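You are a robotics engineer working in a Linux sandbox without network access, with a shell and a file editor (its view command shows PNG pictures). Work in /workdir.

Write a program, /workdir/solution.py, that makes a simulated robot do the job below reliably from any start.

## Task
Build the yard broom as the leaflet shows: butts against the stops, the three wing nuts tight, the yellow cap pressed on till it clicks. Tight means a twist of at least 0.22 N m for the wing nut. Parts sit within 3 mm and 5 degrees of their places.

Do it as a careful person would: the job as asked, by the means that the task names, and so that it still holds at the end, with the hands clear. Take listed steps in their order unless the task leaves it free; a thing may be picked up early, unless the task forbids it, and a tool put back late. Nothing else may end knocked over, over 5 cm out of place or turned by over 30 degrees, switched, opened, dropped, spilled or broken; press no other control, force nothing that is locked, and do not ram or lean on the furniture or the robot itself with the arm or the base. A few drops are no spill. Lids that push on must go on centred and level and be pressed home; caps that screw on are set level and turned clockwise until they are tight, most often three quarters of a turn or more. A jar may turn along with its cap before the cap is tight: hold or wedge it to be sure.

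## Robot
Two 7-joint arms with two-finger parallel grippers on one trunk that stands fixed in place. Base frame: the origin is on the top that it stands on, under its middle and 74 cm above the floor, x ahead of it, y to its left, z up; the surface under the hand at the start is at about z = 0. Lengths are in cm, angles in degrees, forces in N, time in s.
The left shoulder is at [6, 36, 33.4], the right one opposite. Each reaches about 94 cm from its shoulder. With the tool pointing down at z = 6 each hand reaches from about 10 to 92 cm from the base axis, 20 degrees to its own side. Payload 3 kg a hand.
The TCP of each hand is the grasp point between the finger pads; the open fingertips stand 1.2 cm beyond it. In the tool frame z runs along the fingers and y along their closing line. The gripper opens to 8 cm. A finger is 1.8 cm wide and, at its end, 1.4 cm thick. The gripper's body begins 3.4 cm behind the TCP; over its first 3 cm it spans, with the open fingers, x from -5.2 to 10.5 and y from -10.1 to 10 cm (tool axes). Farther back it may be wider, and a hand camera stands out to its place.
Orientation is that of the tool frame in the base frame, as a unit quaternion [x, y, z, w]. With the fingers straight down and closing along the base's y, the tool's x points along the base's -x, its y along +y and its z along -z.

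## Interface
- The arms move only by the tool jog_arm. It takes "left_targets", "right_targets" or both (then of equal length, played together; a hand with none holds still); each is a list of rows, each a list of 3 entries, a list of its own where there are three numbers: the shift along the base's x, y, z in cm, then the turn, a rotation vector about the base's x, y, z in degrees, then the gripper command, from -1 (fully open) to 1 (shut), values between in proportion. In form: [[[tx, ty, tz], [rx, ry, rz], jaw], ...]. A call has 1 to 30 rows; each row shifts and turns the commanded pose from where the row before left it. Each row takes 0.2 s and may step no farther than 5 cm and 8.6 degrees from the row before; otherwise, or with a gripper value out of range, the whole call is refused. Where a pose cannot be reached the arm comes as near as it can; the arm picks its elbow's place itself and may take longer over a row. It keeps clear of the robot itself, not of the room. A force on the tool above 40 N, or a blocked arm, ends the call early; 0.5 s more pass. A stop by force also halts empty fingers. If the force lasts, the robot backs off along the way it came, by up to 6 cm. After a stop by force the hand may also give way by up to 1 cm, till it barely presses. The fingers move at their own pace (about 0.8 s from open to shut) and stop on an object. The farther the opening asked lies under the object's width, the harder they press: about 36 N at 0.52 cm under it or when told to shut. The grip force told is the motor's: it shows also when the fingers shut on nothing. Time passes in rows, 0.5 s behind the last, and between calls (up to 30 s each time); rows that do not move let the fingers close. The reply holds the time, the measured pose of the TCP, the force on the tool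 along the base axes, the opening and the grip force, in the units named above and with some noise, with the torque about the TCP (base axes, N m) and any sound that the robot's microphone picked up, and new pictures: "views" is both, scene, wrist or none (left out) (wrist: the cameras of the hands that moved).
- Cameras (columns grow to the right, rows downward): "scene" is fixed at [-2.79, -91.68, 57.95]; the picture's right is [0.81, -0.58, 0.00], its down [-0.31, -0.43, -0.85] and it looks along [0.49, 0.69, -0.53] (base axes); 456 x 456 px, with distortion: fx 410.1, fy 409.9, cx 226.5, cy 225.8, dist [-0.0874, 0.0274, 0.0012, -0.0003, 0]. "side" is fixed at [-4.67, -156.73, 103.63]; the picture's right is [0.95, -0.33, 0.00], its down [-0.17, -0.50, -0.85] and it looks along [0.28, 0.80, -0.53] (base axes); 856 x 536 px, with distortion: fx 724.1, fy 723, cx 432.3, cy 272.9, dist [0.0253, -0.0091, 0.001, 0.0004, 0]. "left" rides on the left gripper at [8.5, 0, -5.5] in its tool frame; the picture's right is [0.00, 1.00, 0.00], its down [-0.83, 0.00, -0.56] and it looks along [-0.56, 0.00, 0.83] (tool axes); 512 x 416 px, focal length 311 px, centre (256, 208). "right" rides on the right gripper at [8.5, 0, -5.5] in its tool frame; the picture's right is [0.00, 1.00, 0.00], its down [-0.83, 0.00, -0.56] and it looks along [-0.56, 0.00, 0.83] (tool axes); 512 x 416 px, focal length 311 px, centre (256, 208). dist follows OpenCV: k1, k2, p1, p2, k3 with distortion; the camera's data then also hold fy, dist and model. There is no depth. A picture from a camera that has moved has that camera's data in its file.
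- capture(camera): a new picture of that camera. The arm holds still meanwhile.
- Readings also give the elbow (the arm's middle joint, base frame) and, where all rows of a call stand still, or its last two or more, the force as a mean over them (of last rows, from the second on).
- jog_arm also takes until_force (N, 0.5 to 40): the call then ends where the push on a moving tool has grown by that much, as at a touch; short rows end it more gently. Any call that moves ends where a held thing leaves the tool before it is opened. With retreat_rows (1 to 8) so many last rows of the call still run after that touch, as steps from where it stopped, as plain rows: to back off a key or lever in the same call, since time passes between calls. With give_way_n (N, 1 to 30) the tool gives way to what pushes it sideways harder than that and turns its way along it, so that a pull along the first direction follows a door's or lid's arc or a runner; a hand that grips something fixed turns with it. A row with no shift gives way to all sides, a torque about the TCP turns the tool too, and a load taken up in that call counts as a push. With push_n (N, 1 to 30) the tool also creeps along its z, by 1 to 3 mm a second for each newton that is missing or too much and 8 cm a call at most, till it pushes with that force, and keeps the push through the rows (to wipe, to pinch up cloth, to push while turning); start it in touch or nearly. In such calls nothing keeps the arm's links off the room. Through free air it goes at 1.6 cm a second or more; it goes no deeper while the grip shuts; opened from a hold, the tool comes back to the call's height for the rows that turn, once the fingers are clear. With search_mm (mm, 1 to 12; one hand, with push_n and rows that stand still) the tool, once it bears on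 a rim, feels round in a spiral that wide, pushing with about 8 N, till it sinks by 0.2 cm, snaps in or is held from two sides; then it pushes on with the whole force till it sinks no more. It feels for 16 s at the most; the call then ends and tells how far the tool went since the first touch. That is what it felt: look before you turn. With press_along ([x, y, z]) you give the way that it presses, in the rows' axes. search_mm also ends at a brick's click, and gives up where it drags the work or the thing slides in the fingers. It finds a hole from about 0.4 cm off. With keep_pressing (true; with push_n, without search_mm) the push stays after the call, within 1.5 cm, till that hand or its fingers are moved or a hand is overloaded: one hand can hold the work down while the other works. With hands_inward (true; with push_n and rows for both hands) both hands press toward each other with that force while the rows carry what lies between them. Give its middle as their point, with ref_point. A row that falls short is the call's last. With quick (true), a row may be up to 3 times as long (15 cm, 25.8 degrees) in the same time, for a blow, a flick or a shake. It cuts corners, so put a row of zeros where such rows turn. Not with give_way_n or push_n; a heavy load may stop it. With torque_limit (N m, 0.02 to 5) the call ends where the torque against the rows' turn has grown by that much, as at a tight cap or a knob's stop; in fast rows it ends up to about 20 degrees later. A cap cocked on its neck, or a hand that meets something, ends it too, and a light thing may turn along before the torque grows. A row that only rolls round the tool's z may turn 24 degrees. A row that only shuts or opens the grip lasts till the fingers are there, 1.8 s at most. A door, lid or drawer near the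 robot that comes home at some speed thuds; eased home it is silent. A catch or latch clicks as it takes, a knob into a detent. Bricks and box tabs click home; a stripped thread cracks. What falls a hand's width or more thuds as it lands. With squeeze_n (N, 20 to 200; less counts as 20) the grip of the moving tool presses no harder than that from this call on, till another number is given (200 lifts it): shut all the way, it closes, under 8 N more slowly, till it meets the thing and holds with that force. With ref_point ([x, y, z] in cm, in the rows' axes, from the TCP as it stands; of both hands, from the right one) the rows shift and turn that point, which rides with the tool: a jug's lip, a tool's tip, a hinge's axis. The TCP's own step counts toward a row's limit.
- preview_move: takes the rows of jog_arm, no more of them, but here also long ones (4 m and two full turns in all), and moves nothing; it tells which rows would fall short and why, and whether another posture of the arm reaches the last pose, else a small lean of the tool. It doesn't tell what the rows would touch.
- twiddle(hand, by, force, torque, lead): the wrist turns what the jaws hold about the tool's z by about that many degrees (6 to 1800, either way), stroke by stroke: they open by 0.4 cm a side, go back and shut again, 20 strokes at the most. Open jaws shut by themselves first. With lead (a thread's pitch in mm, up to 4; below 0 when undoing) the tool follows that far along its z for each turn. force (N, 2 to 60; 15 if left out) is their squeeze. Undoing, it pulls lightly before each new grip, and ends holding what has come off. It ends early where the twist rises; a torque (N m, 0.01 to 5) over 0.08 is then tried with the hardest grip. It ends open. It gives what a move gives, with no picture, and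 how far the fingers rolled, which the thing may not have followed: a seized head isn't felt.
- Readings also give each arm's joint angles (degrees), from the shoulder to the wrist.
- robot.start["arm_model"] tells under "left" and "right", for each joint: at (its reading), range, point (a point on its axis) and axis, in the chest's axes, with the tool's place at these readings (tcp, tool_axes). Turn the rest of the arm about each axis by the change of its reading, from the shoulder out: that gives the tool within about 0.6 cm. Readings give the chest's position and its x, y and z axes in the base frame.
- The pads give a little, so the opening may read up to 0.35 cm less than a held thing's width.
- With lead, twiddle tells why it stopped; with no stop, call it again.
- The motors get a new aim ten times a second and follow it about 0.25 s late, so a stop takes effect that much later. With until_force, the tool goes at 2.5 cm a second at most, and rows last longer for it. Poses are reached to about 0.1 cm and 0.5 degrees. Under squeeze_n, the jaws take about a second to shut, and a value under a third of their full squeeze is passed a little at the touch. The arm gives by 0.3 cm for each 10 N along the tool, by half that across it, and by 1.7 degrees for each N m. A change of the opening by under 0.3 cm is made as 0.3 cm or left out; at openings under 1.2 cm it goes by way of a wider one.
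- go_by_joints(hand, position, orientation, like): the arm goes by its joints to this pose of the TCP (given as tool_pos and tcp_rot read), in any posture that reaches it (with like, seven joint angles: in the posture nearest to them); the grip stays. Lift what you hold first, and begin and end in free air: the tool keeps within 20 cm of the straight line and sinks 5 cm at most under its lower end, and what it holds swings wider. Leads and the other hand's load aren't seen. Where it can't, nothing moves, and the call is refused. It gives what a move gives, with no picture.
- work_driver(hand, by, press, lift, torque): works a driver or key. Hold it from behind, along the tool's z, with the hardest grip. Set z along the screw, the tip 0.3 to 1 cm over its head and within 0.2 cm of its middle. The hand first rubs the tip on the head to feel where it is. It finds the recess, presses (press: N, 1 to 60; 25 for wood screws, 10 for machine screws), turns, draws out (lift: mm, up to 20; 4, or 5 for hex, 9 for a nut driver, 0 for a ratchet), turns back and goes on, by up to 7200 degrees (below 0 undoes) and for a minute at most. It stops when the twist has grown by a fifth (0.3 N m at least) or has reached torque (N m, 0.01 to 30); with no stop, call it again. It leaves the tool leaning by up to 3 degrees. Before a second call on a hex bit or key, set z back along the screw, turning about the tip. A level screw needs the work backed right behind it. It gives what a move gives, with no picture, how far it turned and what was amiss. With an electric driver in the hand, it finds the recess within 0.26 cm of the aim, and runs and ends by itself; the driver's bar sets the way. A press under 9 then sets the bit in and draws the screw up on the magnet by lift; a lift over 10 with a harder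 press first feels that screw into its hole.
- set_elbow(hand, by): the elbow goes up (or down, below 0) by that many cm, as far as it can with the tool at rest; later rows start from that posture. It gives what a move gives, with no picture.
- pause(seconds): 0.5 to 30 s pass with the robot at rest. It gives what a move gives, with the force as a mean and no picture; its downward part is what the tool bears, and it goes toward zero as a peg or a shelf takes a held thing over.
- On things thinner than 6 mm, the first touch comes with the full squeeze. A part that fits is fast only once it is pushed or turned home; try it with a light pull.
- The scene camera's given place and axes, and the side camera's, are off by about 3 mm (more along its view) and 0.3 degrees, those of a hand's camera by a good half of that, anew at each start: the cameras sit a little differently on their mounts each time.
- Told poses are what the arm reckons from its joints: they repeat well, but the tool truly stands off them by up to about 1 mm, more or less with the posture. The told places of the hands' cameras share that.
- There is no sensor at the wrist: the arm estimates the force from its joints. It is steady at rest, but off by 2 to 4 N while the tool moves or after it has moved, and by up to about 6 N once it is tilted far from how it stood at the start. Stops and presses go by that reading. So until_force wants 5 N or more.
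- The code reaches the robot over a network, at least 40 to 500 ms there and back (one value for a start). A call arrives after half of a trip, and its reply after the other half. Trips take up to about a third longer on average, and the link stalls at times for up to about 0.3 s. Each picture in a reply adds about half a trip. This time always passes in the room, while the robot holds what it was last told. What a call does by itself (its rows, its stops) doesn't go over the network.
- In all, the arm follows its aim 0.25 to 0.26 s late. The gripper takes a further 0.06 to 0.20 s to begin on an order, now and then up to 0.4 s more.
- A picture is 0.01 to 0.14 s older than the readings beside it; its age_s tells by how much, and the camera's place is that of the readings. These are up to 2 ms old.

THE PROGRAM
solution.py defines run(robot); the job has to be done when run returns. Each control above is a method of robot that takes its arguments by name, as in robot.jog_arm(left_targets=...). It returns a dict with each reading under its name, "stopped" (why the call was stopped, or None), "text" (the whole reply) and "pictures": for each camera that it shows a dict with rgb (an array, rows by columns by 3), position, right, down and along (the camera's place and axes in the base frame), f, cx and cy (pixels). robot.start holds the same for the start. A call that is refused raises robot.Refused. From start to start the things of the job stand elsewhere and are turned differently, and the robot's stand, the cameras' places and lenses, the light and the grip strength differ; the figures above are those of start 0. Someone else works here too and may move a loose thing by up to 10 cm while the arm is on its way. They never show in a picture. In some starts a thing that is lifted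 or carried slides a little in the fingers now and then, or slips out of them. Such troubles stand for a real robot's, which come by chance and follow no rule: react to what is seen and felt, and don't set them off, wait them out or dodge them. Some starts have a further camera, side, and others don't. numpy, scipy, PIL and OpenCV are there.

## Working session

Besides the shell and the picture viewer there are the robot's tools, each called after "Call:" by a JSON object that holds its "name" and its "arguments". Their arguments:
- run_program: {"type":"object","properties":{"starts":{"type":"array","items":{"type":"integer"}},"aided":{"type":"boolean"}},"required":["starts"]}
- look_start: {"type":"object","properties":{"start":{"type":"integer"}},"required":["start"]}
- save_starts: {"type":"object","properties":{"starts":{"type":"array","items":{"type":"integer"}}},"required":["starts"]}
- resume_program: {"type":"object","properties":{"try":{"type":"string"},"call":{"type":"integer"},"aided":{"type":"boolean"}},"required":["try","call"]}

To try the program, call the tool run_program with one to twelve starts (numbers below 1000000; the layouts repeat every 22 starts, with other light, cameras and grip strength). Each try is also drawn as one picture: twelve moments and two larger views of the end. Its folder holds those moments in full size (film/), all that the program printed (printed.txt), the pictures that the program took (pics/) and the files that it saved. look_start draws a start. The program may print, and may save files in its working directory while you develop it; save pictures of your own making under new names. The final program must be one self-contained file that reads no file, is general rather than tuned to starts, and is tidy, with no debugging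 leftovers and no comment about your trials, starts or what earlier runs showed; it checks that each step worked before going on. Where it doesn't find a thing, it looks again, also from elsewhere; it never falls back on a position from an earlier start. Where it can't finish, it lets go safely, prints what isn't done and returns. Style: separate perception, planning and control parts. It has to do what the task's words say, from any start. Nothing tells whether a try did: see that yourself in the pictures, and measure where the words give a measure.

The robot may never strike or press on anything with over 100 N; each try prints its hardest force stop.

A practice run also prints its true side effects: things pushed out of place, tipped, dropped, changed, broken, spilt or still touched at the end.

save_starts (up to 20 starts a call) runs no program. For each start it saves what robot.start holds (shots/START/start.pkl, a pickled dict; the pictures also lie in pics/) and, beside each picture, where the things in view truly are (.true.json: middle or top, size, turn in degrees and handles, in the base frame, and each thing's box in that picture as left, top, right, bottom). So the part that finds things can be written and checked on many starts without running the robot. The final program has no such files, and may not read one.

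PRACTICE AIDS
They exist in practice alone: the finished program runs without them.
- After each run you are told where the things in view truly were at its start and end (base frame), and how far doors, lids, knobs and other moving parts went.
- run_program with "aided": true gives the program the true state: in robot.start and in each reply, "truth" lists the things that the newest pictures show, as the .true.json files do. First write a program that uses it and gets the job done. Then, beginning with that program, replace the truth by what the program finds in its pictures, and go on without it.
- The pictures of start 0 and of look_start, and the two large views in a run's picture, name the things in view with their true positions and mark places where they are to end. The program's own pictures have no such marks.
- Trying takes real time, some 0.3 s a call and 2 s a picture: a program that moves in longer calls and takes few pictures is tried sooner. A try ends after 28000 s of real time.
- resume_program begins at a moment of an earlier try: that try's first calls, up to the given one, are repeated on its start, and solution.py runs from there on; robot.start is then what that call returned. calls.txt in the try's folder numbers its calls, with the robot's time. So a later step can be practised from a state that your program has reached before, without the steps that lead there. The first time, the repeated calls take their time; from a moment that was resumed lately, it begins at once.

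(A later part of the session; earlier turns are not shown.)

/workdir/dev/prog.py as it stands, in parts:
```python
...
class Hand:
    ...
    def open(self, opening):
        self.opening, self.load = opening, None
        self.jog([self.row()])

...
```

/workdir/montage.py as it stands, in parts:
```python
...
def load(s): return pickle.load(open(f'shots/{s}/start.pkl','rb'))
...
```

```bash
cd /workdir && cat src/p70*.py; cat dev/hooks.py dev/full.py dev/e9.py build.py
```

```text
# ======================================================================================
# The job
# ======================================================================================

class Job(Handler):
    """The steps of the leaflet."""

    def __init__(self, robot):
        super().__init__(robot)
        self.butts_home = False
        self.slack = []

    def take_stock(self):
        """Find the fixtures and all the parts."""
        shop, views = self.shop, []
        left, right = (hand.tool.p[1] for hand in self.hands)
        for shift in (0, -5, 4):
            views += self.survey(survey_tour(left, right, shift))
            trays, leaflets, bundles = find_trays(views), find_leaflets(views), find_bundles(views)
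            if trays and leaflets and len(bundles) > 4:
                break
        else:
            raise Trouble("the work place is not to be recognised")
        shop.furnish(trays[0], leaflets[0], find_wall(views, trays[0].p[1] + 35),
                     np.median([pose(BUNDLE_LENGTH * EX)[1] for pose in bundles]))
        shop.parts += [Thing(WASHER, trays[0] @ Pose(rest)) for rest in WASHERS_ON_TRAY]
        for kind, count, _ in sorted(STEPS, key=lambda step: step[0] is NUT):
            for pose in itertools.islice(self.sightings(kind, views, []) if kind is not WASHER else (), count):
                shop.parts.append(Thing(kind, pose))
        for kind, count, _ in STEPS:
            while len(shop.all(kind)) < count:
                shop.parts.append(Thing(kind, self.search(kind, trays[0].p)))
        for t in shop.parts + shop.fixtures: log('stock', t.kind.name, fp(t.pose))
        dump_shop(shop)
        shop.choose_site()

    def place_shell(self, way):
        self.transfer(way)
        shell = way.thing
        off = self.shop.site.inv() @ shell.pose
        if np.linalg.norm(off.p) > 1.0 or abs(off.yaw) > 3.0:
            raise Trouble("the shell is not where the broom is to be built")
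        shell.seat = way.seat
        self.shop.set_site(shell.pose)

    def sight_shell(self, view):
        shell = self.shop.one(SHELL)
        self.confirm(shell, view)
        self.shop.set_site(shell.pose)

    def butt_gaps(self, hand):
        """How far each bundle in the shell is from its stop. One that is out of its groove counts as loose again."""
        view, gaps = self.look_down(self.shop.site(-2.5 * EX), 22, hand), []
        self.sight_shell(view)
        for bundle in self.shop.fitted(BUNDLE):
            fit = fit_pose(bundle_shape, bundle.pose, [view], (0.5, 0.3, 0.05, 0, 0.2, 1), (9, 6, 4, 3, 2, 1.5))
            off = bundle.pose.inv() @ fit.pose
            log('SEAT', np.round(bundle.seat.p[1], 1), fp(off), round(fit.share, 2))
            gaps.append(off.p[0])
            if fit.share < 0.3 or abs(off.p[1]) > 0.4 or off.p[0] < -0.3:
                bundle.lost = True
        if any(bundle.lost for bundle in self.shop.all(BUNDLE)):
            raise Trouble("a bundle does not lie in its groove")
        return gaps

    def lay_bundle(self, way):
        """Drop a bundle into its groove, a little short of the stop; the fingers stay above its neighbours."""
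        hand = self.take(way)
        release = way.target @ Pose((0.5, 0, 0.95), turn(-3 * EY))
        self.bring(hand, raised(hand.placing(release), 5))
        self.check_load(hand)
        hand.move(raised(hand.placing(release), 1.5))
        hand.settle(raised(hand.placing(release), 1.5))
        hand.sink(hand.placing(release)[2], step=0.5)
        self.leave(hand, way.seat, hand.width + 0.9)
        self.butts_home = False
        self.butt_gaps(hand)

    def leave(self, hand, seat, opening):
        """Let the load go in its seat."""
        hand.load.seat, hand.load.pose = seat, self.shop.site @ seat
        hand.open(opening)
        hand.withdraw()

    def close_gaps(self):
        """Slide the shell under the bundles till all the butts are against the stops."""
        shell = self.shop.one(SHELL)
        arm, grasp = min(self.shop.picks(shell, shell.pose, without=self.shop.fitted(BUNDLE)), key=lambda p: p[1].cost)
        hand = self.hand(arm)
        for _ in range(3):
            gap = max(self.butt_gaps(hand))
            if gap < 0.15:
                self.butts_home = True
                return
            self.reach_for(hand, shell, grasp)
            start = hand.tool.p
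            hand.feel(-(gap + 0.3) * shell.pose.R[:, 0], 15, 0.2)
            hand.open(grasp.opening)
            self.shop.set_site(shell.pose.shifted((hand.tool.p - start) * (1, 1, 0)))
            hand.withdraw()
        raise Trouble("the butts do not come up to the stops")

    def thread(self, way):
        """Put the bar, the handle or the cover on its studs."""
        shop, thing, seat, hand = self.shop, way.thing, way.seat, self.hand(way.arm)
        studs = {BAR.name: STUDS[:2], HANDLE.name: STUDS[2:], COVER.name: STUDS}[thing.kind.name]
        rise = STUD_TOP - lowest(moved(seat, balls(thing.kind.solids)))
        holes = seat.inv()(studs + (STUD_TOP - rise) * EZ)
        hand.opening = 8.0
        self.bring(hand, raised(way.arm.stance(way.target @ way.grasp.tool), rise + 4))
        self.sight_shell(hand.look())
        self.take(way)

        def over(height):
            return hand.placing((shop.site @ seat).shifted(height * EZ))

        self.bring(hand, over(rise + 2.0))
        self.check_load(hand)
        for _ in range(4):
            hand.move(over(rise + 0.5))
            self.check_load(hand)
            hand.settle(over(rise + 0.35), 0.045, hand.held(holes))
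            if not hand.sink(over(rise - 1.0)[2], step=0.15) and self.check_load(hand) < 1.5:
                break
            hand.move(raised(hand.stance, 2.0))
        else:
            raise Trouble(f"the {thing.kind.name} does not go on its studs")
        hand.sink(over(0)[2], step=0.2)
        log('seated', (shop.site.inv() @ thing.pose).p)
        self.leave(hand, seat, hand.width + 1.0)
        if not self.refit(thing, hand.look(), (0.3, 0.3, 0.3, 1, 1, 1)):
            log('NOT SEEN')
        log('off', fp((shop.site @ seat).inv() @ thing.pose))
        shop.set_site(shop.site)

    def sight_head(self, view):
        """Correct the broom's place by its cover."""
        cover = self.shop.one(COVER)
        if not self.refit(cover, view, (1.0, 1.0, 0.1, 0.5, 0.5, 4.0)):
            self.shop.one(SHELL).lost = True
            raise Trouble("the broom is not where it was")
        self.shop.set_site(rests_level(0)(cover.pose))

    def sight_stud(self, hand, seat, yaw):
        """Where a stud stands, as this hand sees it from straight above, and that view. Its washer marks it best."""
        shop = self.shop
        self.bring(hand, backed(np.r_[shop.site(seat.p)[:2], STUD_TOP, yaw, 0, 0], 6.0, -6.3))
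        view = hand.look()
        self.sight_head(view)
        ringed = all(np.linalg.norm(free.p - seat.p) > 1.0 for free in shop.free_seats(WASHER))
        point = shop.site(seat.p) if ringed else np.r_[shop.site(seat.p)[:2], STUD_TOP]
        fit = fit_from_above(ring_shape if ringed else stud_shape, point, view)
        log('stud', fit.pose.p - point, round(fit.share, 2), fit.seen)
        return (fit.pose.p if fit.share > 0.55 else point)[:2], view

    def start_on_stud(self, way, yaw):
        """Take a washer or a nut, and slip it over the end of its stud."""
        hand, underside = self.take(way), way.thing.kind.solids[0].low[2]
        for _ in range(3):
            spot, _ = self.sight_stud(hand, way.seat, yaw)
            spot = spot + globals().get('ERR', 0)

            def over(height):
                axes = turn(wrap(yaw - hand.stance[3]) * EZ) @ rests_level(0)(hand.load.pose).R
                return hand.placing(Pose((*spot, STUD_TOP - underside + height), axes))

            hand.move(over(1.0))
            self.check_load(hand)
            hand.settle(over(0.3), 0.04, [hand.held.p])
            hand.sink(over(-0.9)[2], 7.0, 0.1)
            if hand.tool.p[2] > over(-0.5)[2]:
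                hand.jog([hand.row()] * 2, push_n=5, search_mm=3)
            log('depth', hand.tool.p[2] - over(0)[2])
            if hand.tool.p[2] < over(-0.5)[2]:
                return hand
            hand.move(raised(hand.stance, 1.5))
        raise Trouble(f"the {way.thing.kind.name} does not go on its stud")

    def fit_washer(self, way):
        hand = self.start_on_stud(way, way.arm.stance(way.target @ way.grasp.tool)[3])
        self.leave(hand, way.seat, way.grasp.opening)
        fit = fit_pose(ring_shape, way.thing.pose, [hand.look()], (0.2, 0.2, 0.1, 0, 0, 0))
        log('ring', fit.pose.p - way.thing.pose.p, fit.share)
        if fit.share < 0.4 or np.linalg.norm(fit.pose.p - way.thing.pose.p) > 0.5:
            way.thing.lost = True
            raise Trouble("the washer does not lie on its stud")

    def grip_nut(self, hand, stance):
        """Shut the fingers on the boss of a nut that is on its stud."""
        hand.move(stance)
        hand.settle(stance, 0.08)
        hand.shut()
        if not hand.grips(2 * BOSS_RADIUS):
            raise Trouble("the fingers missed the wing nut on its stud")

    def swing_back(self, hand, stance):
        """Let the nut go, and take it again half a turn back."""
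        hand.opening, hand.load = WING_CLEARANCE, None
        hand.jog([hand.row()] + [hand.row(spin=22.5 * EZ)] * 8)
        self.grip_nut(hand, np.r_[stance[:3], hand.stance[3], 0, 0])

    def fit_nut(self, way):
        """Run a nut down till just over its washer. Tightened before the others are down, it would tip the cover."""
        hand = self.start_on_stud(way, way.arm.mid_yaw(way.target.p) + 90)
        hand.roll(-180, 15, push_n=5)
        nut, height = way.thing, way.thing.pose.p[2]
        nut.seat, stance = way.seat, np.r_[nut.pose.p[:2], way.seat.p[2] + NUT_GRIP]
        self.slack += [nut]
        log('nut starts at', height)
        for _ in range(int((min(height, 4.1) - way.seat.p[2] - 0.12) / (THREAD_PITCH / 2))):
            self.swing_back(hand, stance)
            if hand.roll(-180, 15, torque_limit=0.35):
                break
        hand.open(WING_CLEARANCE)
        hand.withdraw()
        self.shop.set_site(self.shop.site)

    def resists(self, hand, free):
        """Turn on in small steps, and tell whether the twist then stays well over that which is asked."""
        twists = [hand.moment[2] - free]
        while len(twists) < 16 and (len(twists) < 3 or max(twists[-2:]) > 0.6 * TIGHT):
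            hand.roll(-2.5, 2.5, still=3)
            twists.append(hand.moment[2] - free)
            if min(twists[-2:]) > 1.5 * TIGHT:
                break
        log('twists', np.array(twists))
        return min(twists[-2:]) > 1.5 * TIGHT or len(twists) == 16

    def tighten(self, nut):
        """Turn a nut slowly till it resists. Were the hand to go on, the broom would turn along."""
        hand = self.hand(self.shop.turners(nut.seat)[0])
        middle, hand.opening = hand.arm.mid_yaw(nut.pose.p), WING_CLEARANCE
        spot, view = self.sight_stud(hand, nut.seat, middle + 45)
        yaw = middle + 60 + wrap(wing_yaw((*spot, nut.seat.p[2]), view) - middle - 60, 180)
        stance = np.r_[spot, nut.seat.p[2] + NUT_GRIP, yaw, 0, 0]
        self.travel(hand, raised(stance, LIFT), [stance])
        self.grip_nut(hand, stance)
        free, turned = [hand.moment[2]], 0
        while turned < 2000:
            before = hand.stance[3]
            stopped = hand.roll(-min(45, before - middle + 92), 3, torque_limit=0.25)
            if stopped and self.resists(hand, np.median(free)):
                break
            free.append(hand.moment[2])
            turned += before - hand.stance[3]
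            if hand.stance[3] < middle - 88:
                self.swing_back(hand, stance)
        else:
            raise Trouble("a wing nut does not grow tight")
        log('tight after', turned, before - hand.stance[3])
        hand.open(WING_CLEARANCE)
        hand.withdraw()
        self.slack.remove(nut)

    def push_on(self, way):
        pass

    def advance(self):
        """Do the next thing that the job calls for."""
        shop = self.shop
        if not shop.site:
            return self.take_stock()
        if not shop.loose(BUNDLE) and not self.butts_home:
            return self.close_gaps()
        way = shop.next_move()
        log('NEXT', way.thing.kind.name, way.arm.side, 'IN' if way.seat else 'aside', way.arm.stance(way.thing.pose @ way.grasp.tool), way.arm.stance(way.target @ way.grasp.tool), fp(way.target))
        fit = {SHELL.name: self.place_shell, BUNDLE.name: self.lay_bundle, WASHER.name: self.fit_washer,
               NUT.name: self.fit_nut, GRIP.name: self.push_on, CAP.name: self.push_on}.get(way.thing.kind.name, self.thread)
        return fit(way) if way.seat else self.transfer(way)

    def progress(self):
        return sum(bool(thing.seat) for thing in self.shop.parts) + bool(self.shop.site) + self.butts_home - len(self.slack) / 2

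    def undone(self):
        """What remains to be done, in words."""
        counts = [(count - len(self.shop.fitted(kind)), kind.name) for kind, count, _ in STEPS]
        return ([f"{count} {name} to fit" for count, name in counts if count]
                + ["butts to bring to the stops"] * (not self.butts_home) + ["a wing nut to tighten" for _ in self.slack])

    def work(self, until=lambda: False):
        """Go on till the job is done, setting things right after each trouble. Give up where nothing comes of that."""
        best, steps, troubles, troubled = 0, 0, 0, False
        while self.undone() and not until():
            try:
                if troubled:
                    self.recover()
                troubled = False
                self.advance()
            except (Trouble, self.robot.Refused) as trouble:
                log('TROUBLE', trouble); traceback.print_exc(file=_log)
                troubled, troubles = True, troubles + 1
                if troubles >= MOST_TROUBLES:
                    raise Trouble(str(trouble))
            steps += 1
            if self.progress() > best:
                best, steps, troubles = self.progress(), 0, 0
                checkpoint(self)
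            elif steps > MOST_MOVES / 2:
                raise Trouble("moving things about leads nowhere")


# ---------------- dev hooks (not in the final program) ----------------
import sys, pickle, time, os, traceback
np.set_printoptions(precision=2, suppress=True, linewidth=220)
_log = open('log.txt', 'w', buffering=1)
_out = sys.stdout
def log(*a): print(*a, file=_log)
def fp(p): return f'({p.p[0]:.2f},{p.p[1]:.2f},{p.p[2]:.2f} y{p.yaw:.1f} t{np.degrees(np.arcsin(np.clip(p.R[2,0],-1,1))):.1f},{np.degrees(np.arcsin(np.clip(p.R[2,1],-1,1))):.1f})'
def swivel(r, h):
    sh = np.array([6, 36 if h == 'left' else -36, 33.4]); z = Rotation.from_quat(r[h + '_tcp_rot']).as_matrix()[:, 2]
    hub = np.array(r[h + '_tool_pos']) - 20.7 * z - sh
    return float(np.cross(EZ, unit(hub * (1, 1, 0))) @ (np.array(r[h + '_elbow']) - sh))
class Spy:
    def __init__(s, robot, n0=0): s.r = robot; s.n = n0; s.start = robot.start; s.Refused = robot.Refused
    def __getattr__(s, name):
        f = getattr(s.r, name)
        def call(**kw):
            r = f(**kw); s.n += 1; s.last = r
            hs = [h for h in ('left', 'right') if h + '_targets' in kw or kw.get('hand') == h]
            opts = {k: v for k, v in kw.items() if not k.endswith('_targets')}
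            if name == 'preview_move':
                short = [r.get(h + ' hand would fall short') for h in hs]
                if any(short): log(f'  #{s.n} preview', hs, str(short)[:160])
                return r
            t = ''
            for h in hs:
                q = Rotation.from_matrix(Rotation.from_quat(r[h + '_tcp_rot']).as_matrix() * (-1, 1, -1)).as_euler('ZYX', degrees=True) * (1, -1, 1)
                t += f" {h[0].upper()}{len(kw.get(h + '_targets', []))} {np.array(r[h + '_tool_pos'])} {np.round(q, 1)} F{np.array(r[h + '_wrist_force'])} Mz{r[h + '_moment'][2]} w{r[h + '_width']} e{swivel(r, h):.0f}"
            extra = {k: v for k, v in r.items() if not k.startswith(('left', 'right', 'chest')) and k not in ('text', 'clock', 'pictures', 'stopped', 'truth')}
            log(f"  #{s.n} {r['clock']:.1f}{'' if name == 'jog_arm' else ' ' + name}{t}", opts or '', r['stopped'] or '', extra or '')
            return r
        return call
_views = []
_look = Hand.look
def _spy_look(self):
    v = _look(self); v.n = self.robot.n
    P = dict(self.reply['pictures'][self.side]); P['rgb'] = np.asarray(P['rgb'], np.uint8)
    P.update(hand=self.side, width=self.width, offset=(self.camera.offset.p, self.camera.offset.R), gains=self.camera.gains, truth=self.reply.get('truth'))
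    if SAVE_VIEWS: pickle.dump(P, open(f'v{v.n:04d}.pkl', 'wb'))
    return v
SAVE_VIEWS = True
Hand.look = _spy_look
KINDS = {k.name: k for k in list(globals().values()) if isinstance(k, Kind)}
class _P(pickle.Pickler):
    def persistent_id(s, o):
        if isinstance(o, Kind): return ('kind', o.name)
        if isinstance(o, Spy): return ('robot',)
        if isinstance(o, type) and o.__name__ in globals() and globals()[o.__name__] is o and o.__module__ == Pose.__module__: return ('class', o.__name__)
def save_state(job, name):
    rep = {h: h.reply for h in job.hands}
    for h in job.hands: h.reply = None
    _P(open(f'ck_{name}.pkl', 'wb')).dump(job)
    for h in job.hands: h.reply = rep[h]
    log(f'== checkpoint {name} at call {job.hands[0].robot.n}')
    open('ck.txt', 'a').write(f'{name} {job.hands[0].robot.n}\n')
def load_state(robot, run, name):
    n = [int(l.split()[1]) for l in open(f'/workdir/runs/{run}/ck.txt') if l.split()[0] == name][-1]
    spy = Spy(robot, n)
    class U(pickle.Unpickler):
        def persistent_load(s, pid): return KINDS[pid[1]] if pid[0] == 'kind' else spy if pid[0] == 'robot' else globals()[pid[1]]
    job = U(open(f'/workdir/runs/{run}/ck_{name}.pkl', 'rb')).load()
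    for h in job.hands: h.read(robot.start)
    return job
_survey = Handler.survey
def _spy_survey(self, tour):
    pics = []; _pic = Hand.picture
    def pic(h):
        P = _pic(h); Q = dict(P); Q['rgb'] = np.asarray(Q['rgb'], np.uint8); Q.update(hand=h.side, width=h.width); pics.append(Q); return P
    Hand.picture = pic
    try: return _survey(self, tour)
    finally:
        Hand.picture = _pic
        k0 = len([f for f in os.listdir('.') if f.startswith('sv')])
        for k, Q in enumerate(pics): pickle.dump(Q, open(f'sv{k0 + k}.pkl', 'wb'))
Handler.survey = _spy_survey
def dump_shop(w, name='shop.pkl'):
    pickle.dump(([(t.kind.name, t.pose.p, t.pose.R) for t in w.parts], [(t.kind.name, t.pose.p, t.pose.R) for t in w.fixtures]), open(name, 'wb'))
def checkpoint(job):
    save_state(job, f'p{job.progress():g}'); log('cpu', round(time.process_time()))
def guarded(job, **kw):
    try: job.work(**kw); print('done' if not job.undone() else 'paused')
    except Exception:
        traceback.print_exc(file=_log); print('FAILED', traceback.format_exc()[-250:]); save_state(job, 'fail')
def run(robot):
    job = Job(Spy(robot))
    guarded(job, until=lambda: job.shop.site and job.shop.fitted(COVER))
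    w = job.shop
    if not w.fitted(COVER): return
    try:
        for nut in w.all(NUT):
            for _ in range(3):
                if not is_upright(nut.pose, 2):
                    way = w.side_step(nut, w.free_seats(NUT)); log('NEXT nut', way.arm.side, way.arm.stance(nut.pose @ way.grasp.tool), way.arm.stance(way.target @ way.grasp.tool)); job.transfer(way)
    except Exception: traceback.print_exc(file=_log)
    save_state(job, 'up')
def run(robot):
    global ERR
    job = load_state(robot, '026_start2', 'up'); w = job.shop; w.refused = []
    for a in w.arms: a.cramped = False
    try:
        for k in range(6):
            ERR = np.array([[0,0],[0.2,0],[-0.1,0.25],[0,0],[0.2,0],[-0.1,-0.22]][k]); job.advance()
        for r in range(2):
            job.slack = w.fitted(NUT)
            for nut in w.fitted(NUT): job.tighten(nut); log('SITE', fp(w.site))
        job.look_down(w.site.p, 25)
    except Exception: traceback.print_exc(file=_log); traceback.print_exc()
import glob,sys
parts=sorted(glob.glob('/workdir/src/p*.py'))
code=''.join(open(p).read() for p in parts)
open('/workdir/dev/prog.py','w').write(code)
if len(sys.argv)>1:
    extra='' if sys.argv[1]=='final' else open('/workdir/dev/hooks.py').read()+''.join(open(f'/workdir/dev/{a}').read() for a in sys.argv[1:] if a!='dbg')
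    open('/workdir/solution.py','w').write(code+extra)
```

```bash
cd /workdir && ls start0 start0/pics shots | head -60; ls runs | tail -20; ls runs/032_start2 | head -30; cat runs/032_start2/printed.txt | tail -5; ls runs/026_start2 | grep -v '^v' | head -50
```

```text
shots:
0
1
10
11
12
13
14
15
16
17
18
19
2
20
21
22
23
3
4
5
6
7
8
9

start0:
pics

start0/pics:
000_left.json
000_left.png
000_right.json
000_right.png
000_scene.json
000_scene.png
000_side.json
000_side.png
023_start8
023_start9
024_start12
024_start13
024_start14
024_start15
024_start16
024_start17
024_start18
024_start19
024_start20
024_start21
025_start1
026_start2
027_start2
028_start2
029_start2
030_start2
031_start2
032_start2
calls.txt
film
film.png
log.txt
pics
printed.txt
solution.py
v0925.pkl
v0936.pkl
v0939.pkl
v0946.pkl
v0950.pkl
v0959.pkl
v0961.pkl
v0967.pkl
v0970.pkl
v0979.pkl
v0981.pkl
v0992.pkl
v0997.pkl
v1004.pkl
v1007.pkl
v1044.pkl
v1053.pkl
v1055.pkl
v1095.pkl
v1102.pkl
v1104.pkl
v1131.pkl
v1218.pkl
    self.sight_head(view)
    ~~~~~~~~~~~~~~~^^^^^^
  File "solution.py", line 2066, in sight_head
    raise Trouble("the broom is not where it was")
<run_path>.Trouble: the broom is not where it was
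calls.txt
ck.txt
ck_p1.pkl
ck_p10.pkl
ck_p11.pkl
ck_p12.pkl
ck_p13.pkl
ck_p14.pkl
ck_p2.pkl
ck_p3.pkl
ck_p4.pkl
ck_p5.pkl
ck_p6.pkl
ck_p7.pkl
ck_p8.pkl
ck_p9.pkl
ck_up.pkl
film
film.png
log.txt
pics
printed.txt
shop.pkl
solution.py
sv0.pkl
sv1.pkl
sv10.pkl
sv11.pkl
sv12.pkl
sv13.pkl
sv14.pkl
sv15.pkl
sv2.pkl
sv3.pkl
sv4.pkl
sv5.pkl
sv6.pkl
sv7.pkl
sv8.pkl
sv9.pkl
```

View /workdir/start0/pics/000_side.png

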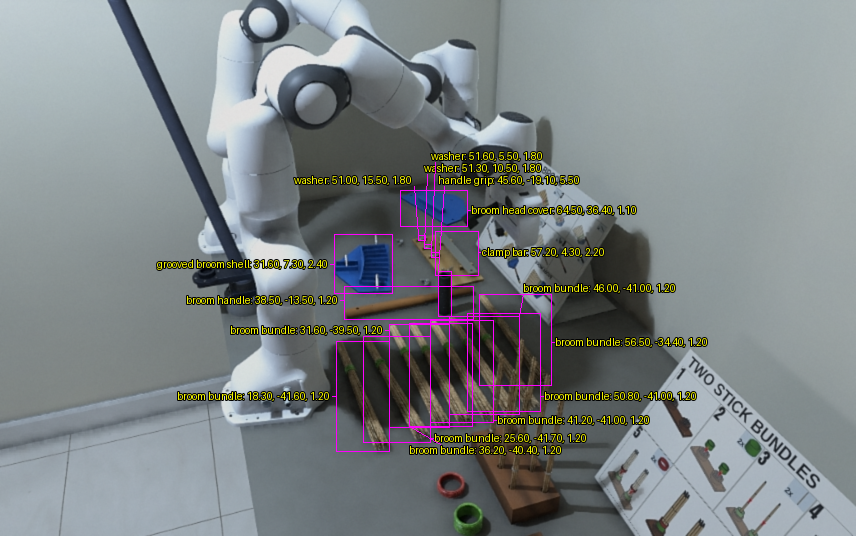

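```bash
cd /workdir && ls tmp | head -100; ls runs/00[1-4]*/ | head -80; cat dev/tl.py
```

```text
a.py
b.py
c.py
d.py
e.py
m.png
m1.png
m2.png
n.py
n1.py
n2.py
n3.py
n4.py
n5.py
n6.py
n6.txt
o1.txt
o2.txt
p.py
p2.py
p3.py
pa.txt
pb.txt
q.py
q2.py
q3.py
shop_005_start1.pkl
shop_005_start10.pkl
shop_005_start12.pkl
shop_005_start16.pkl
shop_005_start2.pkl
shop_005_start3.pkl
shop_005_start6.pkl
shop_005_start7.pkl
specks.pkl
runs/003_start0/:
calls.txt
film
film.png
leaf0.png
leaf1.png
leaf2.png
leaf3.png
leaf4.png
leaf5.png
pics
printed.txt
solution.py
v10.png
v11.png
v12.png
v13.png
v14.png
v6.png
v7.png
v8.png
v9.png
x.png

runs/004_start0/:
bundles.pkl
butts.pkl
calls.txt
chan.pkl
cover.pkl
cover2.pkl
film
film.png
grip.pkl
groove.pkl
handle.pkl
handle1.pkl
handle2.pkl
nutly.pkl
nutly2.pkl
nutup.pkl
nutup2.pkl
pics
printed.txt
shell-100.pkl
shell-50.pkl
shell0.pkl
shell50.pkl
shellF.pkl
shellG.pkl
shellH.pkl
shellT-105.pkl
shellT-15.pkl
shellT-180.pkl
shellT70.pkl
solution.py
sv0.pkl
sv1.pkl
tray.pkl
wall.pkl
washers.pkl
import sys; sys.path.insert(0,'/workdir/dev')
from prog import *
import prog, pickle, glob, time
from vis import L, mont
np.set_printoptions(precision=3,suppress=True,linewidth=200)
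def draw(view,items,sc=1,box=None,gain=1.0):
    im=np.clip(view.rgb*gain,0,255).astype(np.uint8)
    im[view.clear==0]//=2
    if sc!=1: im=cv2.resize(im,None,fx=sc,fy=sc,interpolation=cv2.INTER_CUBIC)
    for k,(shape,pose) in enumerate(items):
        pts=gather(shape(pose.inv()(view.eye.p)))[0]
        for u,v in view.project(pose(pts)):
            if abs(u)<3000 and abs(v)<3000:
                if sc>1: cv2.circle(im,(int((u+.5)*sc),int((v+.5)*sc)),1,[(255,0,0),(0,255,0),(255,0,255)][k%3],-1)
                elif 0<=u<511 and 0<=v<415: im[int(v+.5),int(u+.5)]=[(255,0,0),(0,255,0),(255,0,255)][k%3]
    if box is not None:
        b=[max(int(x*sc),0) for x in box]; im=im[b[1]:b[3],b[0]:b[2]]
    return im
def around(view,p,r): 
    u,v=view.project(p); u=np.clip(u,r,512-r); v=np.clip(v,r,416-r); return (u-r,v-r,u+r,v+r)
def survey_views(run):
    Ps=[L(run,f'sv{k}') for k in range(8)]; cams={h:Camera() for h in('left','right')}
    for h in cams: calibrate(cams[h],[P for P in Ps if P['hand']==h],8.0)
    return [View(P,cams[P['hand']],8.0) for P in Ps]
RUNS=[f'005_start{s}' for s in (1,2,3,6,7,10,12,16)]
f=lambda p:f'({p.p[0]:.2f},{p.p[1]:.2f},{p.p[2]:.2f} y{p.yaw:.1f} t{np.degrees(np.arcsin(p.R[2,0])):.1f},{np.degrees(np.arcsin(np.clip(p.R[2,1],-1,1))):.1f})'
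_c={}
def closeup(name,run='004_start0'):
    P=L(run,name); h=P['hand']
    if (run,h) not in _c:
        c=Camera(); calibrate(c,[pickle.load(open(f'/workdir/shots/{run.split("start")[1]}/start.pkl','rb'))['pictures'][h]],8.0); _c[run,h]=c
    return View(P,_c[run,h],P['width'])
def V(run,n):
    run=sorted(glob.glob(f'/workdir/runs/{run}*'))[0]; P=pickle.load(open(f'{run}/v{n:04d}.pkl','rb'))
    c=Camera(); c.offset=Pose(*P['offset']); c.gains=P['gains']; v=View(P,c,P['width']); v.truth=P.get('truth'); return v
def raw(v,gain=1.0): return np.clip(v.rgb*gain,0,255).astype(np.uint8)
```

```bash
cd /workdir && python3 -c "
from PIL import Image
ims=[Image.open(f'runs/003_start0/leaf{k}.png') for k in range(6)]
print([i.size for i in ims])
W=max(i.size[0] for i in ims);H=max(i.size[1] for i in ims)
m=Image.new('RGB',(W*3,H*2))
for k,i in enumerate(ims): m.paste(i,((k%3)*W,(k//3)*H))
m.save('tmp/m.png')"
```

```text
[(512, 416), (512, 416), (512, 416), (512, 416), (512, 416), (512, 416)]
```

View /workdir/tmp/m.png

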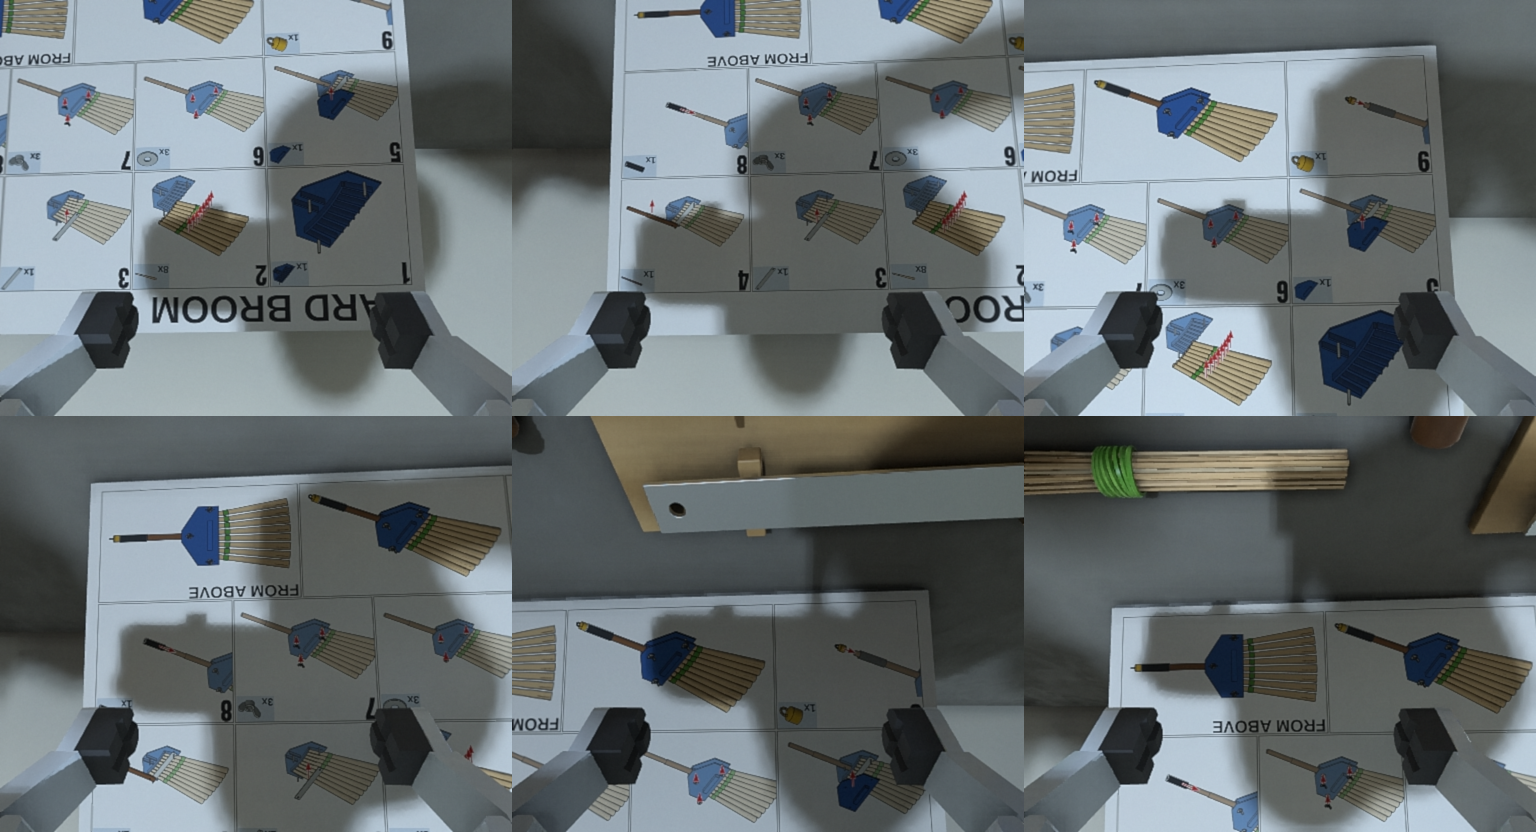

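```bash
cd /workdir && grep -n "twists\|tight after\|SITE\|nut starts" runs/03[0-2]_start2/log.txt | cut -c1-220; sed -n '/#1131/,$p' runs/032_start2/log.txt | cut -c1-190 | head -110; python3 - <<'E'
import json,glob
for s in (0,1,2,3,4,5):
    for f in glob.glob(f'/workdir/shots/{s}/pics/*true.json'):
        d=json.load(open(f))
        for t in (d if isinstance(d,list) else d.get('things',[])):
            if 'cap' in str(t.get('name')): print(s,f[-22:],t)
E
```

```text
runs/032_start2/log.txt:113:nut starts at 3.933975312531391
runs/032_start2/log.txt:166:nut starts at 3.971075058290691
runs/032_start2/log.txt:220:nut starts at 4.021004322148898
runs/032_start2/log.txt:259:twists [0.21 0.14 0.16 0.18 0.23 0.12 0.21 0.16 0.27 0.   0.11]
runs/032_start2/log.txt:274:twists [0.06 0.19 0.07 0.1 ]
runs/032_start2/log.txt:302:twists [0.1  0.07 0.09]
runs/032_start2/log.txt:328:twists [0.16 0.25 0.15 0.11 0.23 0.34 0.37]
runs/032_start2/log.txt:329:tight after 1262.0635900628422 53.36475093418001
runs/032_start2/log.txt:332:SITE (32.46,7.16,0.00 y70.5 t0.0,0.0)
runs/032_start2/log.txt:345:twists [0.14 0.01 0.03]
runs/032_start2/log.txt:350:twists [ 0.21  0.1  -0.06]
runs/032_start2/log.txt:354:twists [0.14 0.06 0.06]
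runs/032_start2/log.txt:365:twists [0.27 0.05 0.11]
runs/032_start2/log.txt:380:twists [ 0.03 -0.07 -0.17]
runs/032_start2/log.txt:386:twists [0.11 0.09 0.15 0.   0.07]
runs/032_start2/log.txt:399:twists [-0.02  0.05  0.01]
runs/032_start2/log.txt:404:twists [-0.11  0.06  0.13]
runs/032_start2/log.txt:416:twists [-0.01  0.15  0.18  0.23  0.22  0.09  0.02]
runs/032_start2/log.txt:423:twists [-0.02  0.12  0.14  0.14  0.06  0.13]
runs/032_start2/log.txt:429:twists [-0.06  0.35  0.27  0.76  0.87]
runs/032_start2/log.txt:430:tight after 958.6351269504055 13.135766373697152
runs/032_start2/log.txt:433:SITE (32.17,7.19,0.00 y69.0 t0.0,0.0)
runs/032_start2/log.txt:443:    for nut in w.fitted(NUT): job.tighten(nut); log('SITE', fp(w.site))
  #1131 1628.3 L1 [38.3   6.83 10.74] [-41.9   0.   -0.4] F[-0.2  2.6  0.5] Mz0.04 w4.64 e1 {'views': 'wrist'}  
refit cover (32.42,7.09,2.80 y70.8 t0.0,0.0) -> (32.46,7.16,2.70 y70.5 t0.3,-0.0) 0.76 78
stud [-0.18  0.09  0.14] 0.89 36
  #1133 1630.6 L8 [33.6  11.16  8.22] [3.4 0.2 0.3] F[0.1 0.9 0.6] Mz0.12 w4.64 e0   
  #1134 1631.3 L1 [33.54 11.14  5.13] [ 3.3 -0.3  0.2] F[-1.1  0.6 -2.6] Mz-0.08 w4.64 e0   
  #1135 1632.5 L1 [33.53 11.14  5.14] [ 3.3 -0.3  0.2] F[-1.2  0.4 -2.2] Mz-0.09 w1.35 e0   
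  #1136 1634.2 L15 [33.54 11.16  5.14] [-10.3  -0.2   0.2] F[-0.7  1.  -0.6] Mz0.12 w1.35 e1 {'torque_limit': 0.25} stopped in row 6 (left hand): the torque grew by the amount asked; the com
  #1137 1635.6 L4 [33.54 11.16  5.13] [-13.   -0.3   0.2] F[-0.4  0.4 -0.6] Mz0.05 w1.35 e1   
  #1138 1637.0 L4 [33.54 11.16  5.13] [-15.2  -0.3   0.2] F[ 0.3  0.4 -0.2] Mz0.07 w1.35 e1   
  #1139 1638.3 L4 [33.54 11.17  5.13] [-17.8  -0.3   0.2] F[-0.3  0.9 -0.3] Mz0.09 w1.35 e1   
  #1140 1639.7 L4 [33.54 11.17  5.13] [-20.3  -0.3   0.2] F[-0.5  0.9 -0.7] Mz0.14 w1.35 e1   
  #1141 1641.0 L4 [33.54 11.17  5.13] [-22.8  -0.3   0.2] F[-0.1  1.7 -0.8] Mz0.03 w1.35 e1   
  #1142 1642.3 L4 [33.54 11.18  5.13] [-25.1  -0.2   0.1] F[ 0.   1.6 -0.5] Mz0.12 w1.35 e1   
  #1143 1643.7 L4 [33.54 11.18  5.13] [-27.7  -0.2   0.1] F[ 0.   0.4 -0.7] Mz0.07 w1.35 e1   
  #1144 1645.0 L4 [33.55 11.18  5.13] [-30.3  -0.3   0.2] F[-0.7  0.4 -0.6] Mz0.18 w1.35 e2   
  #1145 1646.4 L4 [33.55 11.18  5.13] [-33.   -0.3   0.2] F[-0.5  0.6 -0.1] Mz-0.09 w1.35 e2   
  #1146 1647.8 L4 [33.55 11.19  5.13] [-35.2  -0.3   0.1] F[ 0.1  0.  -0.4] Mz0.02 w1.35 e2   
twists [0.21 0.14 0.16 0.18 0.23 0.12 0.21 0.16 0.27 0.   0.11]
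  #1147 1652.9 L15 [33.55 11.2   5.05] [-80.2  -0.2   0.1] F[1.6 1.2 0. ] Mz0.01 w1.35 e3 {'torque_limit': 0.25}  
  #1148 1656.8 L15 [33.55 11.18  5.04] [-125.2   -0.3    0.2] F[ 2.6  1.1 -0.3] Mz0.08 w1.35 e5 {'torque_limit': 0.25}  
  #1149 1661.5 L15 [33.54 11.17  5.03] [-170.5   -0.3    0. ] F[-0.6  0.7  0.8] Mz-0.11 w1.35 e7 {'torque_limit': 0.25}  
  #1150 1662.7 L3 [33.54 11.18  5.03] [-178.9   -0.2    0. ] F[-0.9  0.2 -1.3] Mz0.09 w1.35 e7 {'torque_limit': 0.25}  
  #1151 1666.2 L9 [33.52 11.19  5.05] [ 1.1 -0.5  0.2] F[-0.2 -1.4 -1.5] Mz-0.14 w4.64 e1   
  #1152 1667.0 L1 [33.55 11.09  5.19] [ 1.1  0.2 -0.1] F[-0.3 -1.5 -2. ] Mz-0.13 w4.64 e1   
  #1153 1668.3 L1 [33.56 11.1   5.18] [ 1.1  0.2 -0.1] F[-0.3 -0.6 -1.8] Mz-0.1 w1.35 e1   
  #1154 1673.1 L15 [33.59 11.08  5.15] [-43.9   0.2  -0.2] F[-1.6 -1.7 -0.2] Mz0.06 w1.35 e2 {'torque_limit': 0.25}  
  #1155 1677.0 L15 [33.55 11.06  5.14] [-88.5   0.1  -0.1] F[-0.5  0.8  0.3] Mz0.05 w1.35 e4 {'torque_limit': 0.25}  
  #1156 1682.1 L15 [33.59 11.11  5.13] [-133.8    0.2   -0.1] F[ 0.2 -0.2  0.5] Mz-0.15 w1.35 e6 {'torque_limit': 0.25}  
  #1157 1685.0 L15 [33.63 11.09  5.12] [-153.8    0.3   -0.1] F[-1.3  1.1  0.2] Mz0.08 w1.35 e7 {'torque_limit': 0.25} stopped in row 8 (left hand): the torque grew by the amount asked; the 
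  #1158 1686.4 L4 [33.63 11.09  5.12] [-156.1    0.3   -0.1] F[-1.4  0.4  0.5] Mz0.21 w1.35 e7   
  #1159 1687.8 L4 [33.63 11.1   5.12] [-158.4    0.5   -0.1] F[-1.3 -0.9  0.6] Mz0.09 w1.35 e7   
  #1160 1689.1 L4 [33.63 11.1   5.12] [-160.8    0.5   -0.1] F[-0.7 -0.7  0.4] Mz0.12 w1.35 e7   
twists [0.06 0.19 0.07 0.1 ]
  #1161 1691.0 L7 [33.66 11.09  5.14] [-179.     0.5   -0.1] F[-0.3  1.7 -0.7] Mz-0.09 w1.35 e8 {'torque_limit': 0.25}  
  #1162 1694.5 L9 [33.64 11.12  5.14] [ 0.8  0.3 -0.3] F[-1.2  1.4  0.4] Mz-0.02 w4.64 e1   
  #1163 1695.3 L1 [33.55 11.05  5.13] [0.8 0.2 0.1] F[-0.8  1.2  0. ] Mz-0.05 w4.64 e1   
  #1164 1696.8 L5 [33.61 11.19  5.15] [ 0.8 -0.2 -0.1] F[-0.2  2.3 -0.5] Mz0.13 w4.64 e1   
  #1165 1698.4 L1 [33.61 11.18  5.16] [ 0.8 -0.2 -0.1] F[-0.1  1.6 -0.4] Mz0.11 w1.35 e1   
  #1166 1702.3 L15 [33.62 11.21  5.14] [-44.1  -0.3  -0.1] F[ 0.2  1.6 -0.9] Mz0.13 w1.35 e2 {'torque_limit': 0.25}  
  #1167 1705.9 L15 [33.62 11.19  5.13] [-89.4  -0.4  -0.1] F[ 1.2  1.4 -1.2] Mz-0.05 w1.35 e4 {'torque_limit': 0.25}  
  #1168 1709.8 L15 [33.59 11.12  5.1 ] [-134.    -0.3   -0.1] F[-0.2  1.1  0.7] Mz0.04 w1.35 e6 {'torque_limit': 0.25}  
  #1169 1713.4 L15 [33.6  11.1   5.09] [-178.9   -0.3   -0.1] F[-0.4  0.8 -0.8] Mz0.13 w1.35 e8 {'torque_limit': 0.25}  
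  #1170 1716.2 L9 [33.59 11.17  5.07] [ 1.3 -0.2 -0.1] F[-0.2  0.6  0.4] Mz-0.07 w4.64 e1   
  #1171 1716.9 L1 [33.6  11.15  5.18] [ 1.  -0.2 -0.1] F[0.2 1.1 0.2] Mz-0.02 w4.64 e1   
  #1172 1718.6 L1 [33.57 11.14  5.17] [ 1.  -0.1 -0.1] F[ 1.6  2.6 -0.1] Mz0.04 w1.35 e1   
  #1173 1722.1 L15 [33.56 11.07  5.16] [-43.9   0.2   0.1] F[-1.3 -1.8  0.4] Mz0.12 w1.35 e2 {'torque_limit': 0.25}  
  #1174 1725.7 L15 [33.56 11.06  5.14] [-88.9   0.1   0.1] F[-0.4  0.9  1. ] Mz0.17 w1.35 e4 {'torque_limit': 0.25}  
  #1175 1729.2 L15 [33.53 11.11  5.14] [-133.8    0.1   -0. ] F[0.  0.7 1. ] Mz-0.02 w1.35 e6 {'torque_limit': 0.25}  
  #1176 1733.6 L15 [33.56 11.13  5.12] [-178.9    0.1    0.3] F[-0.7  2.1 -0.9] Mz-0.01 w1.35 e8 {'torque_limit': 0.25}  
  #1177 1736.3 L9 [33.6  11.17  5.2 ] [ 1.4 -0.2  0. ] F[-0.4  0.3  0.4] Mz-0.08 w4.64 e1   
  #1178 1737.1 L1 [33.52 11.04  5.11] [0.9 0.3 0.3] F[-0.4 -0.2 -0.1] Mz-0.08 w4.64 e1   
  #1179 1738.6 L5 [33.62 11.21  5.18] [ 1.4 -0.1  0.1] F[-1.  -0.3  1.3] Mz0.09 w4.64 e1   
  #1180 1740.2 L5 [33.53 11.12  5.03] [ 1.4 -0.  -0.3] F[-1.5  0.   1.3] Mz0.11 w4.64 e1   
  #1181 1741.3 L1 [33.53 11.11  5.04] [ 1.4 -0.  -0.3] F[-1.3  0.2  1.3] Mz0.11 w1.35 e1   
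  #1182 1745.3 L15 [33.55 11.07  5.02] [-43.5  -0.1  -0.3] F[-0.8  4.5  0.4] Mz0.08 w1.35 e3 {'torque_limit': 0.25}  
  #1183 1748.8 L15 [33.54 11.08  5.01] [-88.5  -0.1  -0.2] F[ 1.7  1.2 -0.2] Mz0.22 w1.35 e4 {'torque_limit': 0.25}  
  #1184 1753.1 L15 [33.55 11.06  5.02] [-133.3   -0.2   -0.4] F[-0.6  0.6 -1.3] Mz-0.24 w1.35 e6 {'torque_limit': 0.25}  
  #1185 1754.5 L15 [33.55 11.08  5.01] [-141.8   -0.1   -0.3] F[-1.8  3.3 -1.3] Mz0.15 w1.35 e6 {'torque_limit': 0.25} stopped in row 4 (left hand): the torque grew by the amount asked; the 
  #1186 1756.6 L4 [33.55 11.08  5.01] [-144.3   -0.1   -0.3] F[-1.4  2.3  3.1] Mz0.12 w1.35 e7   
  #1187 1758.0 L4 [33.56 11.07  5.01] [-147.    -0.1   -0.3] F[-1.   2.3  3.1] Mz0.13 w1.35 e7   
twists [0.1  0.07 0.09]
  #1188 1760.7 L11 [33.58 11.01  5.  ] [-178.7   -0.1   -0.3] F[-0.8  1.5  3.6] Mz0.03 w1.35 e8 {'torque_limit': 0.25}  
  #1189 1763.9 L9 [33.53 11.08  4.97] [ 1.7 -0.  -0.5] F[ 0.8  1.1 -1.6] Mz-0.06 w4.64 e1   
  #1190 1764.6 L1 [33.63 11.08  5.13] [ 1.4 -0.2  0. ] F[ 0.5  1.1 -2.3] Mz0.01 w4.64 e1   
  #1191 1765.8 L1 [33.62 11.12  5.1 ] [ 1.3 -0.3  0. ] F[0.7 2.6 0.7] Mz0.05 w1.32 e1   
  #1192 1769.3 L15 [33.59 11.07  5.09] [-43.9  -0.3   0. ] F[-2.2  0.3  0.8] Mz0.18 w1.32 e2 {'torque_limit': 0.25}  
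  #1193 1772.9 L15 [33.55 11.09  5.09] [-88.5  -0.2  -0.1] F[-1.   1.   1.3] Mz0.01 w1.32 e4 {'torque_limit': 0.25}  
  #1194 1776.4 L15 [33.54 11.14  5.08] [-133.8    0.     0.1] F[-0.8  2.  -0.2] Mz-0.16 w1.32 e6 {'torque_limit': 0.25}  
  #1195 1780.8 L15 [33.55 11.15  5.06] [-178.9   -0.     0. ] F[ 0.7  1.  -0.4] Mz0.04 w1.32 e8 {'torque_limit': 0.25}  
  #1196 1783.5 L9 [33.59 11.17  5.14] [ 1.8 -0.  -0.1] F[-0.5  0.  -0.8] Mz0.0 w4.62 e1   
  #1197 1784.3 L1 [33.62 11.08  5.02] [ 1.3 -0.1  0. ] F[-0.4  0.1 -1.5] Mz-0.11 w4.62 e1   
  #1198 1785.4 L1 [33.53 11.08  5.02] [ 1.3 -0.2  0.3] F[ 1.1 -0.7 -1.3] Mz-0.02 w1.35 e1   
  #1199 1790.9 L15 [33.61 11.07  5.02] [-43.9  -0.2   0.3] F[ 0.8  1.5 -0.6] Mz-0.03 w1.35 e2 {'torque_limit': 0.25}  
  #1200 1794.9 L15 [33.58 11.1   5.02] [-88.6   0.1   0.1] F[-0.1 -1.  -1.1] Mz-0.09 w1.35 e4 {'torque_limit': 0.25}  
  #1201 1800.0 L15 [33.62 11.04  5.04] [-133.8   -0.1    0. ] F[-0.2  0.6 -3.5] Mz0.03 w1.32 e6 {'torque_limit': 0.25}  
  #1202 1804.4 L15 [33.56 11.05  5.04] [-178.7    0.     0.1] F[ 0.4  0.4 -2.2] Mz-0.01 w1.32 e8 {'torque_limit': 0.25}  
  #1203 1807.9 L9 [33.58 11.12  5.02] [1.3 0.  0.1] F[ 0.2 -0.6 -0.5] Mz0.01 w4.62 e1   
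  #1204 1808.6 L1 [33.59 11.1   5.18] [ 1.3 -0.   0. ] F[ 0.6  0.6 -0.2] Mz-0.02 w4.62 e1   
  #1205 1809.8 L1 [33.6  11.09  5.18] [ 1.3 -0.   0. ] F[ 1.1 -0.2  0.1] Mz-0.05 w1.32 e1   
  #1206 1814.1 L15 [33.52 11.05  5.19] [-37.6  -0.2  -0.2] F[ 0.   0.5 -0.8] Mz0.19 w1.4 e2 {'torque_limit': 0.25} stopped in row 14 (left hand): the torque grew by the amount asked; the com
  #1207 1815.4 L4 [33.51 11.06  5.2 ] [-39.4   0.   -0.4] F[-0.2  1.3 -0.4] Mz0.28 w1.4 e2   
  #1208 1816.8 L4 [33.5  11.07  5.19] [-42.2  -0.1  -0.4] F[-0.6  1.1 -1.3] Mz0.18 w1.43 e2   
  #1209 1818.1 L4 [33.49 11.07  5.19] [-44.5  -0.1  -0.4] F[-0.4  1.3 -0.4] Mz0.14 w1.43 e3   
  #1210 1819.5 L4 [33.47 11.09  5.19] [-47.3  -0.2  -0.3] F[-0.4  2.1  0.7] Mz0.26 w1.43 e3   
  #1211 1820.8 L4 [33.53 11.    5.19] [-49.5  -0.1  -0.3] F[1.  2.  0.8] Mz0.37 w1.43 e3   
  #1212 1822.2 L4 [33.52 11.    5.19] [-52.1   0.2  -0.3] F[1.1 1.5 0.9] Mz0.4 w1.43 e3   
twists [0.16 0.25 0.15 0.11 0.23 0.34 0.37]
tight after 1262.0635900628422 53.36475093418001
  #1213 1823.3 L1 [33.53 10.98  5.16] [-52.6  -0.4  -0.2] F[ 0.3  0.7 -0.7] Mz0.05 w4.62 e3   
  #1214 1824.8 L4 [33.5  11.01 12.16] [-52.5  -0.2  -0.4] F[ 0.7 -1.2 -2.7] Mz0.04 w4.62 e-1   
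SITE (32.46,7.16,0.00 y70.5 t0.0,0.0)
  #1216 1826.4 go_by_joints L0 [33.53 10.98 12.15] [-52.6  -0.2  -0.4] F[ 1.  -1.2 -1.6] Mz0.03 w4.62 e-0 {'hand': 'left', 'position': [33.5, 11.01, 12.16], 'orientation': [0.442, 0.897, -0.
  #1217 1828.3 L7 [45.44 -4.62 10.78] [-45.8  -0.3   0. ] F[ 1.2  0.5 -1.4] Mz0.0 w4.62 e1   
  #1218 1829.1 L1 [45.44 -4.61 10.8 ] [-45.8  -0.1  -0. ] F[ 1.1  0.5 -1.5] Mz0.0 w4.62 e1 {'views': 'wrist'}  
refit cover (32.46,7.16,2.80 y70.5 t0.0,0.0) -> (32.17,7.19,2.78 y69.0 t0.1,0.1) 0.73 33
stud [-0.04  0.09  0.13] 0.86 36
  #1220 1831.5 L8 [40.53 -0.18  7.99] [-2.1  0.  -0.1] F[ 1.   0.5 -1.6] Mz-0.05 w4.62 e-1   
  #1221 1832.2 L1 [40.53 -0.27  4.85] [-2.1 -0.   0. ] F[ 0.3 -0.5 -1.2] Mz0.07 w4.62 e-1   
  #1222 1833.8 L1 [40.49 -0.29  4.84] [-2.2 -0.   0. ] F[ 0.7 -0.7 -1.3] Mz0.11 w1.35 e-1   
  #1223 1837.4 L15 [40.48 -0.31  4.84] [-46.9  -0.    0. ] F[-1.1 -0.3 -0.8] Mz-0.12 w1.35 e1 {'torque_limit': 0.25}  
  #1224 1838.6 L15 [40.48 -0.31  4.83] [-52.  -0.   0.] F[-0.5  0.2 -0.4] Mz0.13 w1.35 e1 {'torque_limit': 0.25} stopped in row 3 (left hand): the torque grew by the amount asked; the comman
  #1225 1839.9 L4 [40.48 -0.32  4.83] [-54.7  -0.1  -0.1] F[ 0.4  0.7 -0.3] Mz0.01 w1.35 e2   
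  #1226 1841.3 L4 [40.48 -0.32  4.83] [-57.   -0.1  -0.1] F[ 0.1  0.4 -0.9] Mz0.03 w1.35 e2   
twists [0.14 0.01 0.03]
  #1227 1844.8 L15 [40.45 -0.32  4.81] [-102.    -0.1    0.1] F[0.1 0.9 1.7] Mz-0.16 w1.35 e4 {'torque_limit': 0.25}  
  #1228 1847.1 L15 [40.44 -0.31  4.81] [-121.2   -0.1   -0.1] F[-0.8  1.  -0.5] Mz0.16 w1.35 e5 {'torque_limit': 0.25} stopped in row 7 (left hand): the torque grew by the amount asked; the 
  #1229 1848.4 L4 [40.44 -0.31  4.81] [-123.5   -0.1   -0.1] F[-0.6  1.1 -0.6] Mz0.05 w1.35 e5   
  #1230 1849.8 L4 [40.44 -0.31  4.81] [-126.3   -0.1   -0.1] F[ 0.7  1.1 -1.3] Mz-0.1 w1.35 e5   
twists [ 0.21  0.1  -0.06]
  #1231 1853.6 L15 [40.42 -0.3   4.79] [-153.4   -0.1   -0.1] F[ 1.3 -0.6 -1.3] Mz0.04 w1.35 e7 {'torque_limit': 0.25} stopped in row 11 (left hand): the torque grew by the amount asked; the
```

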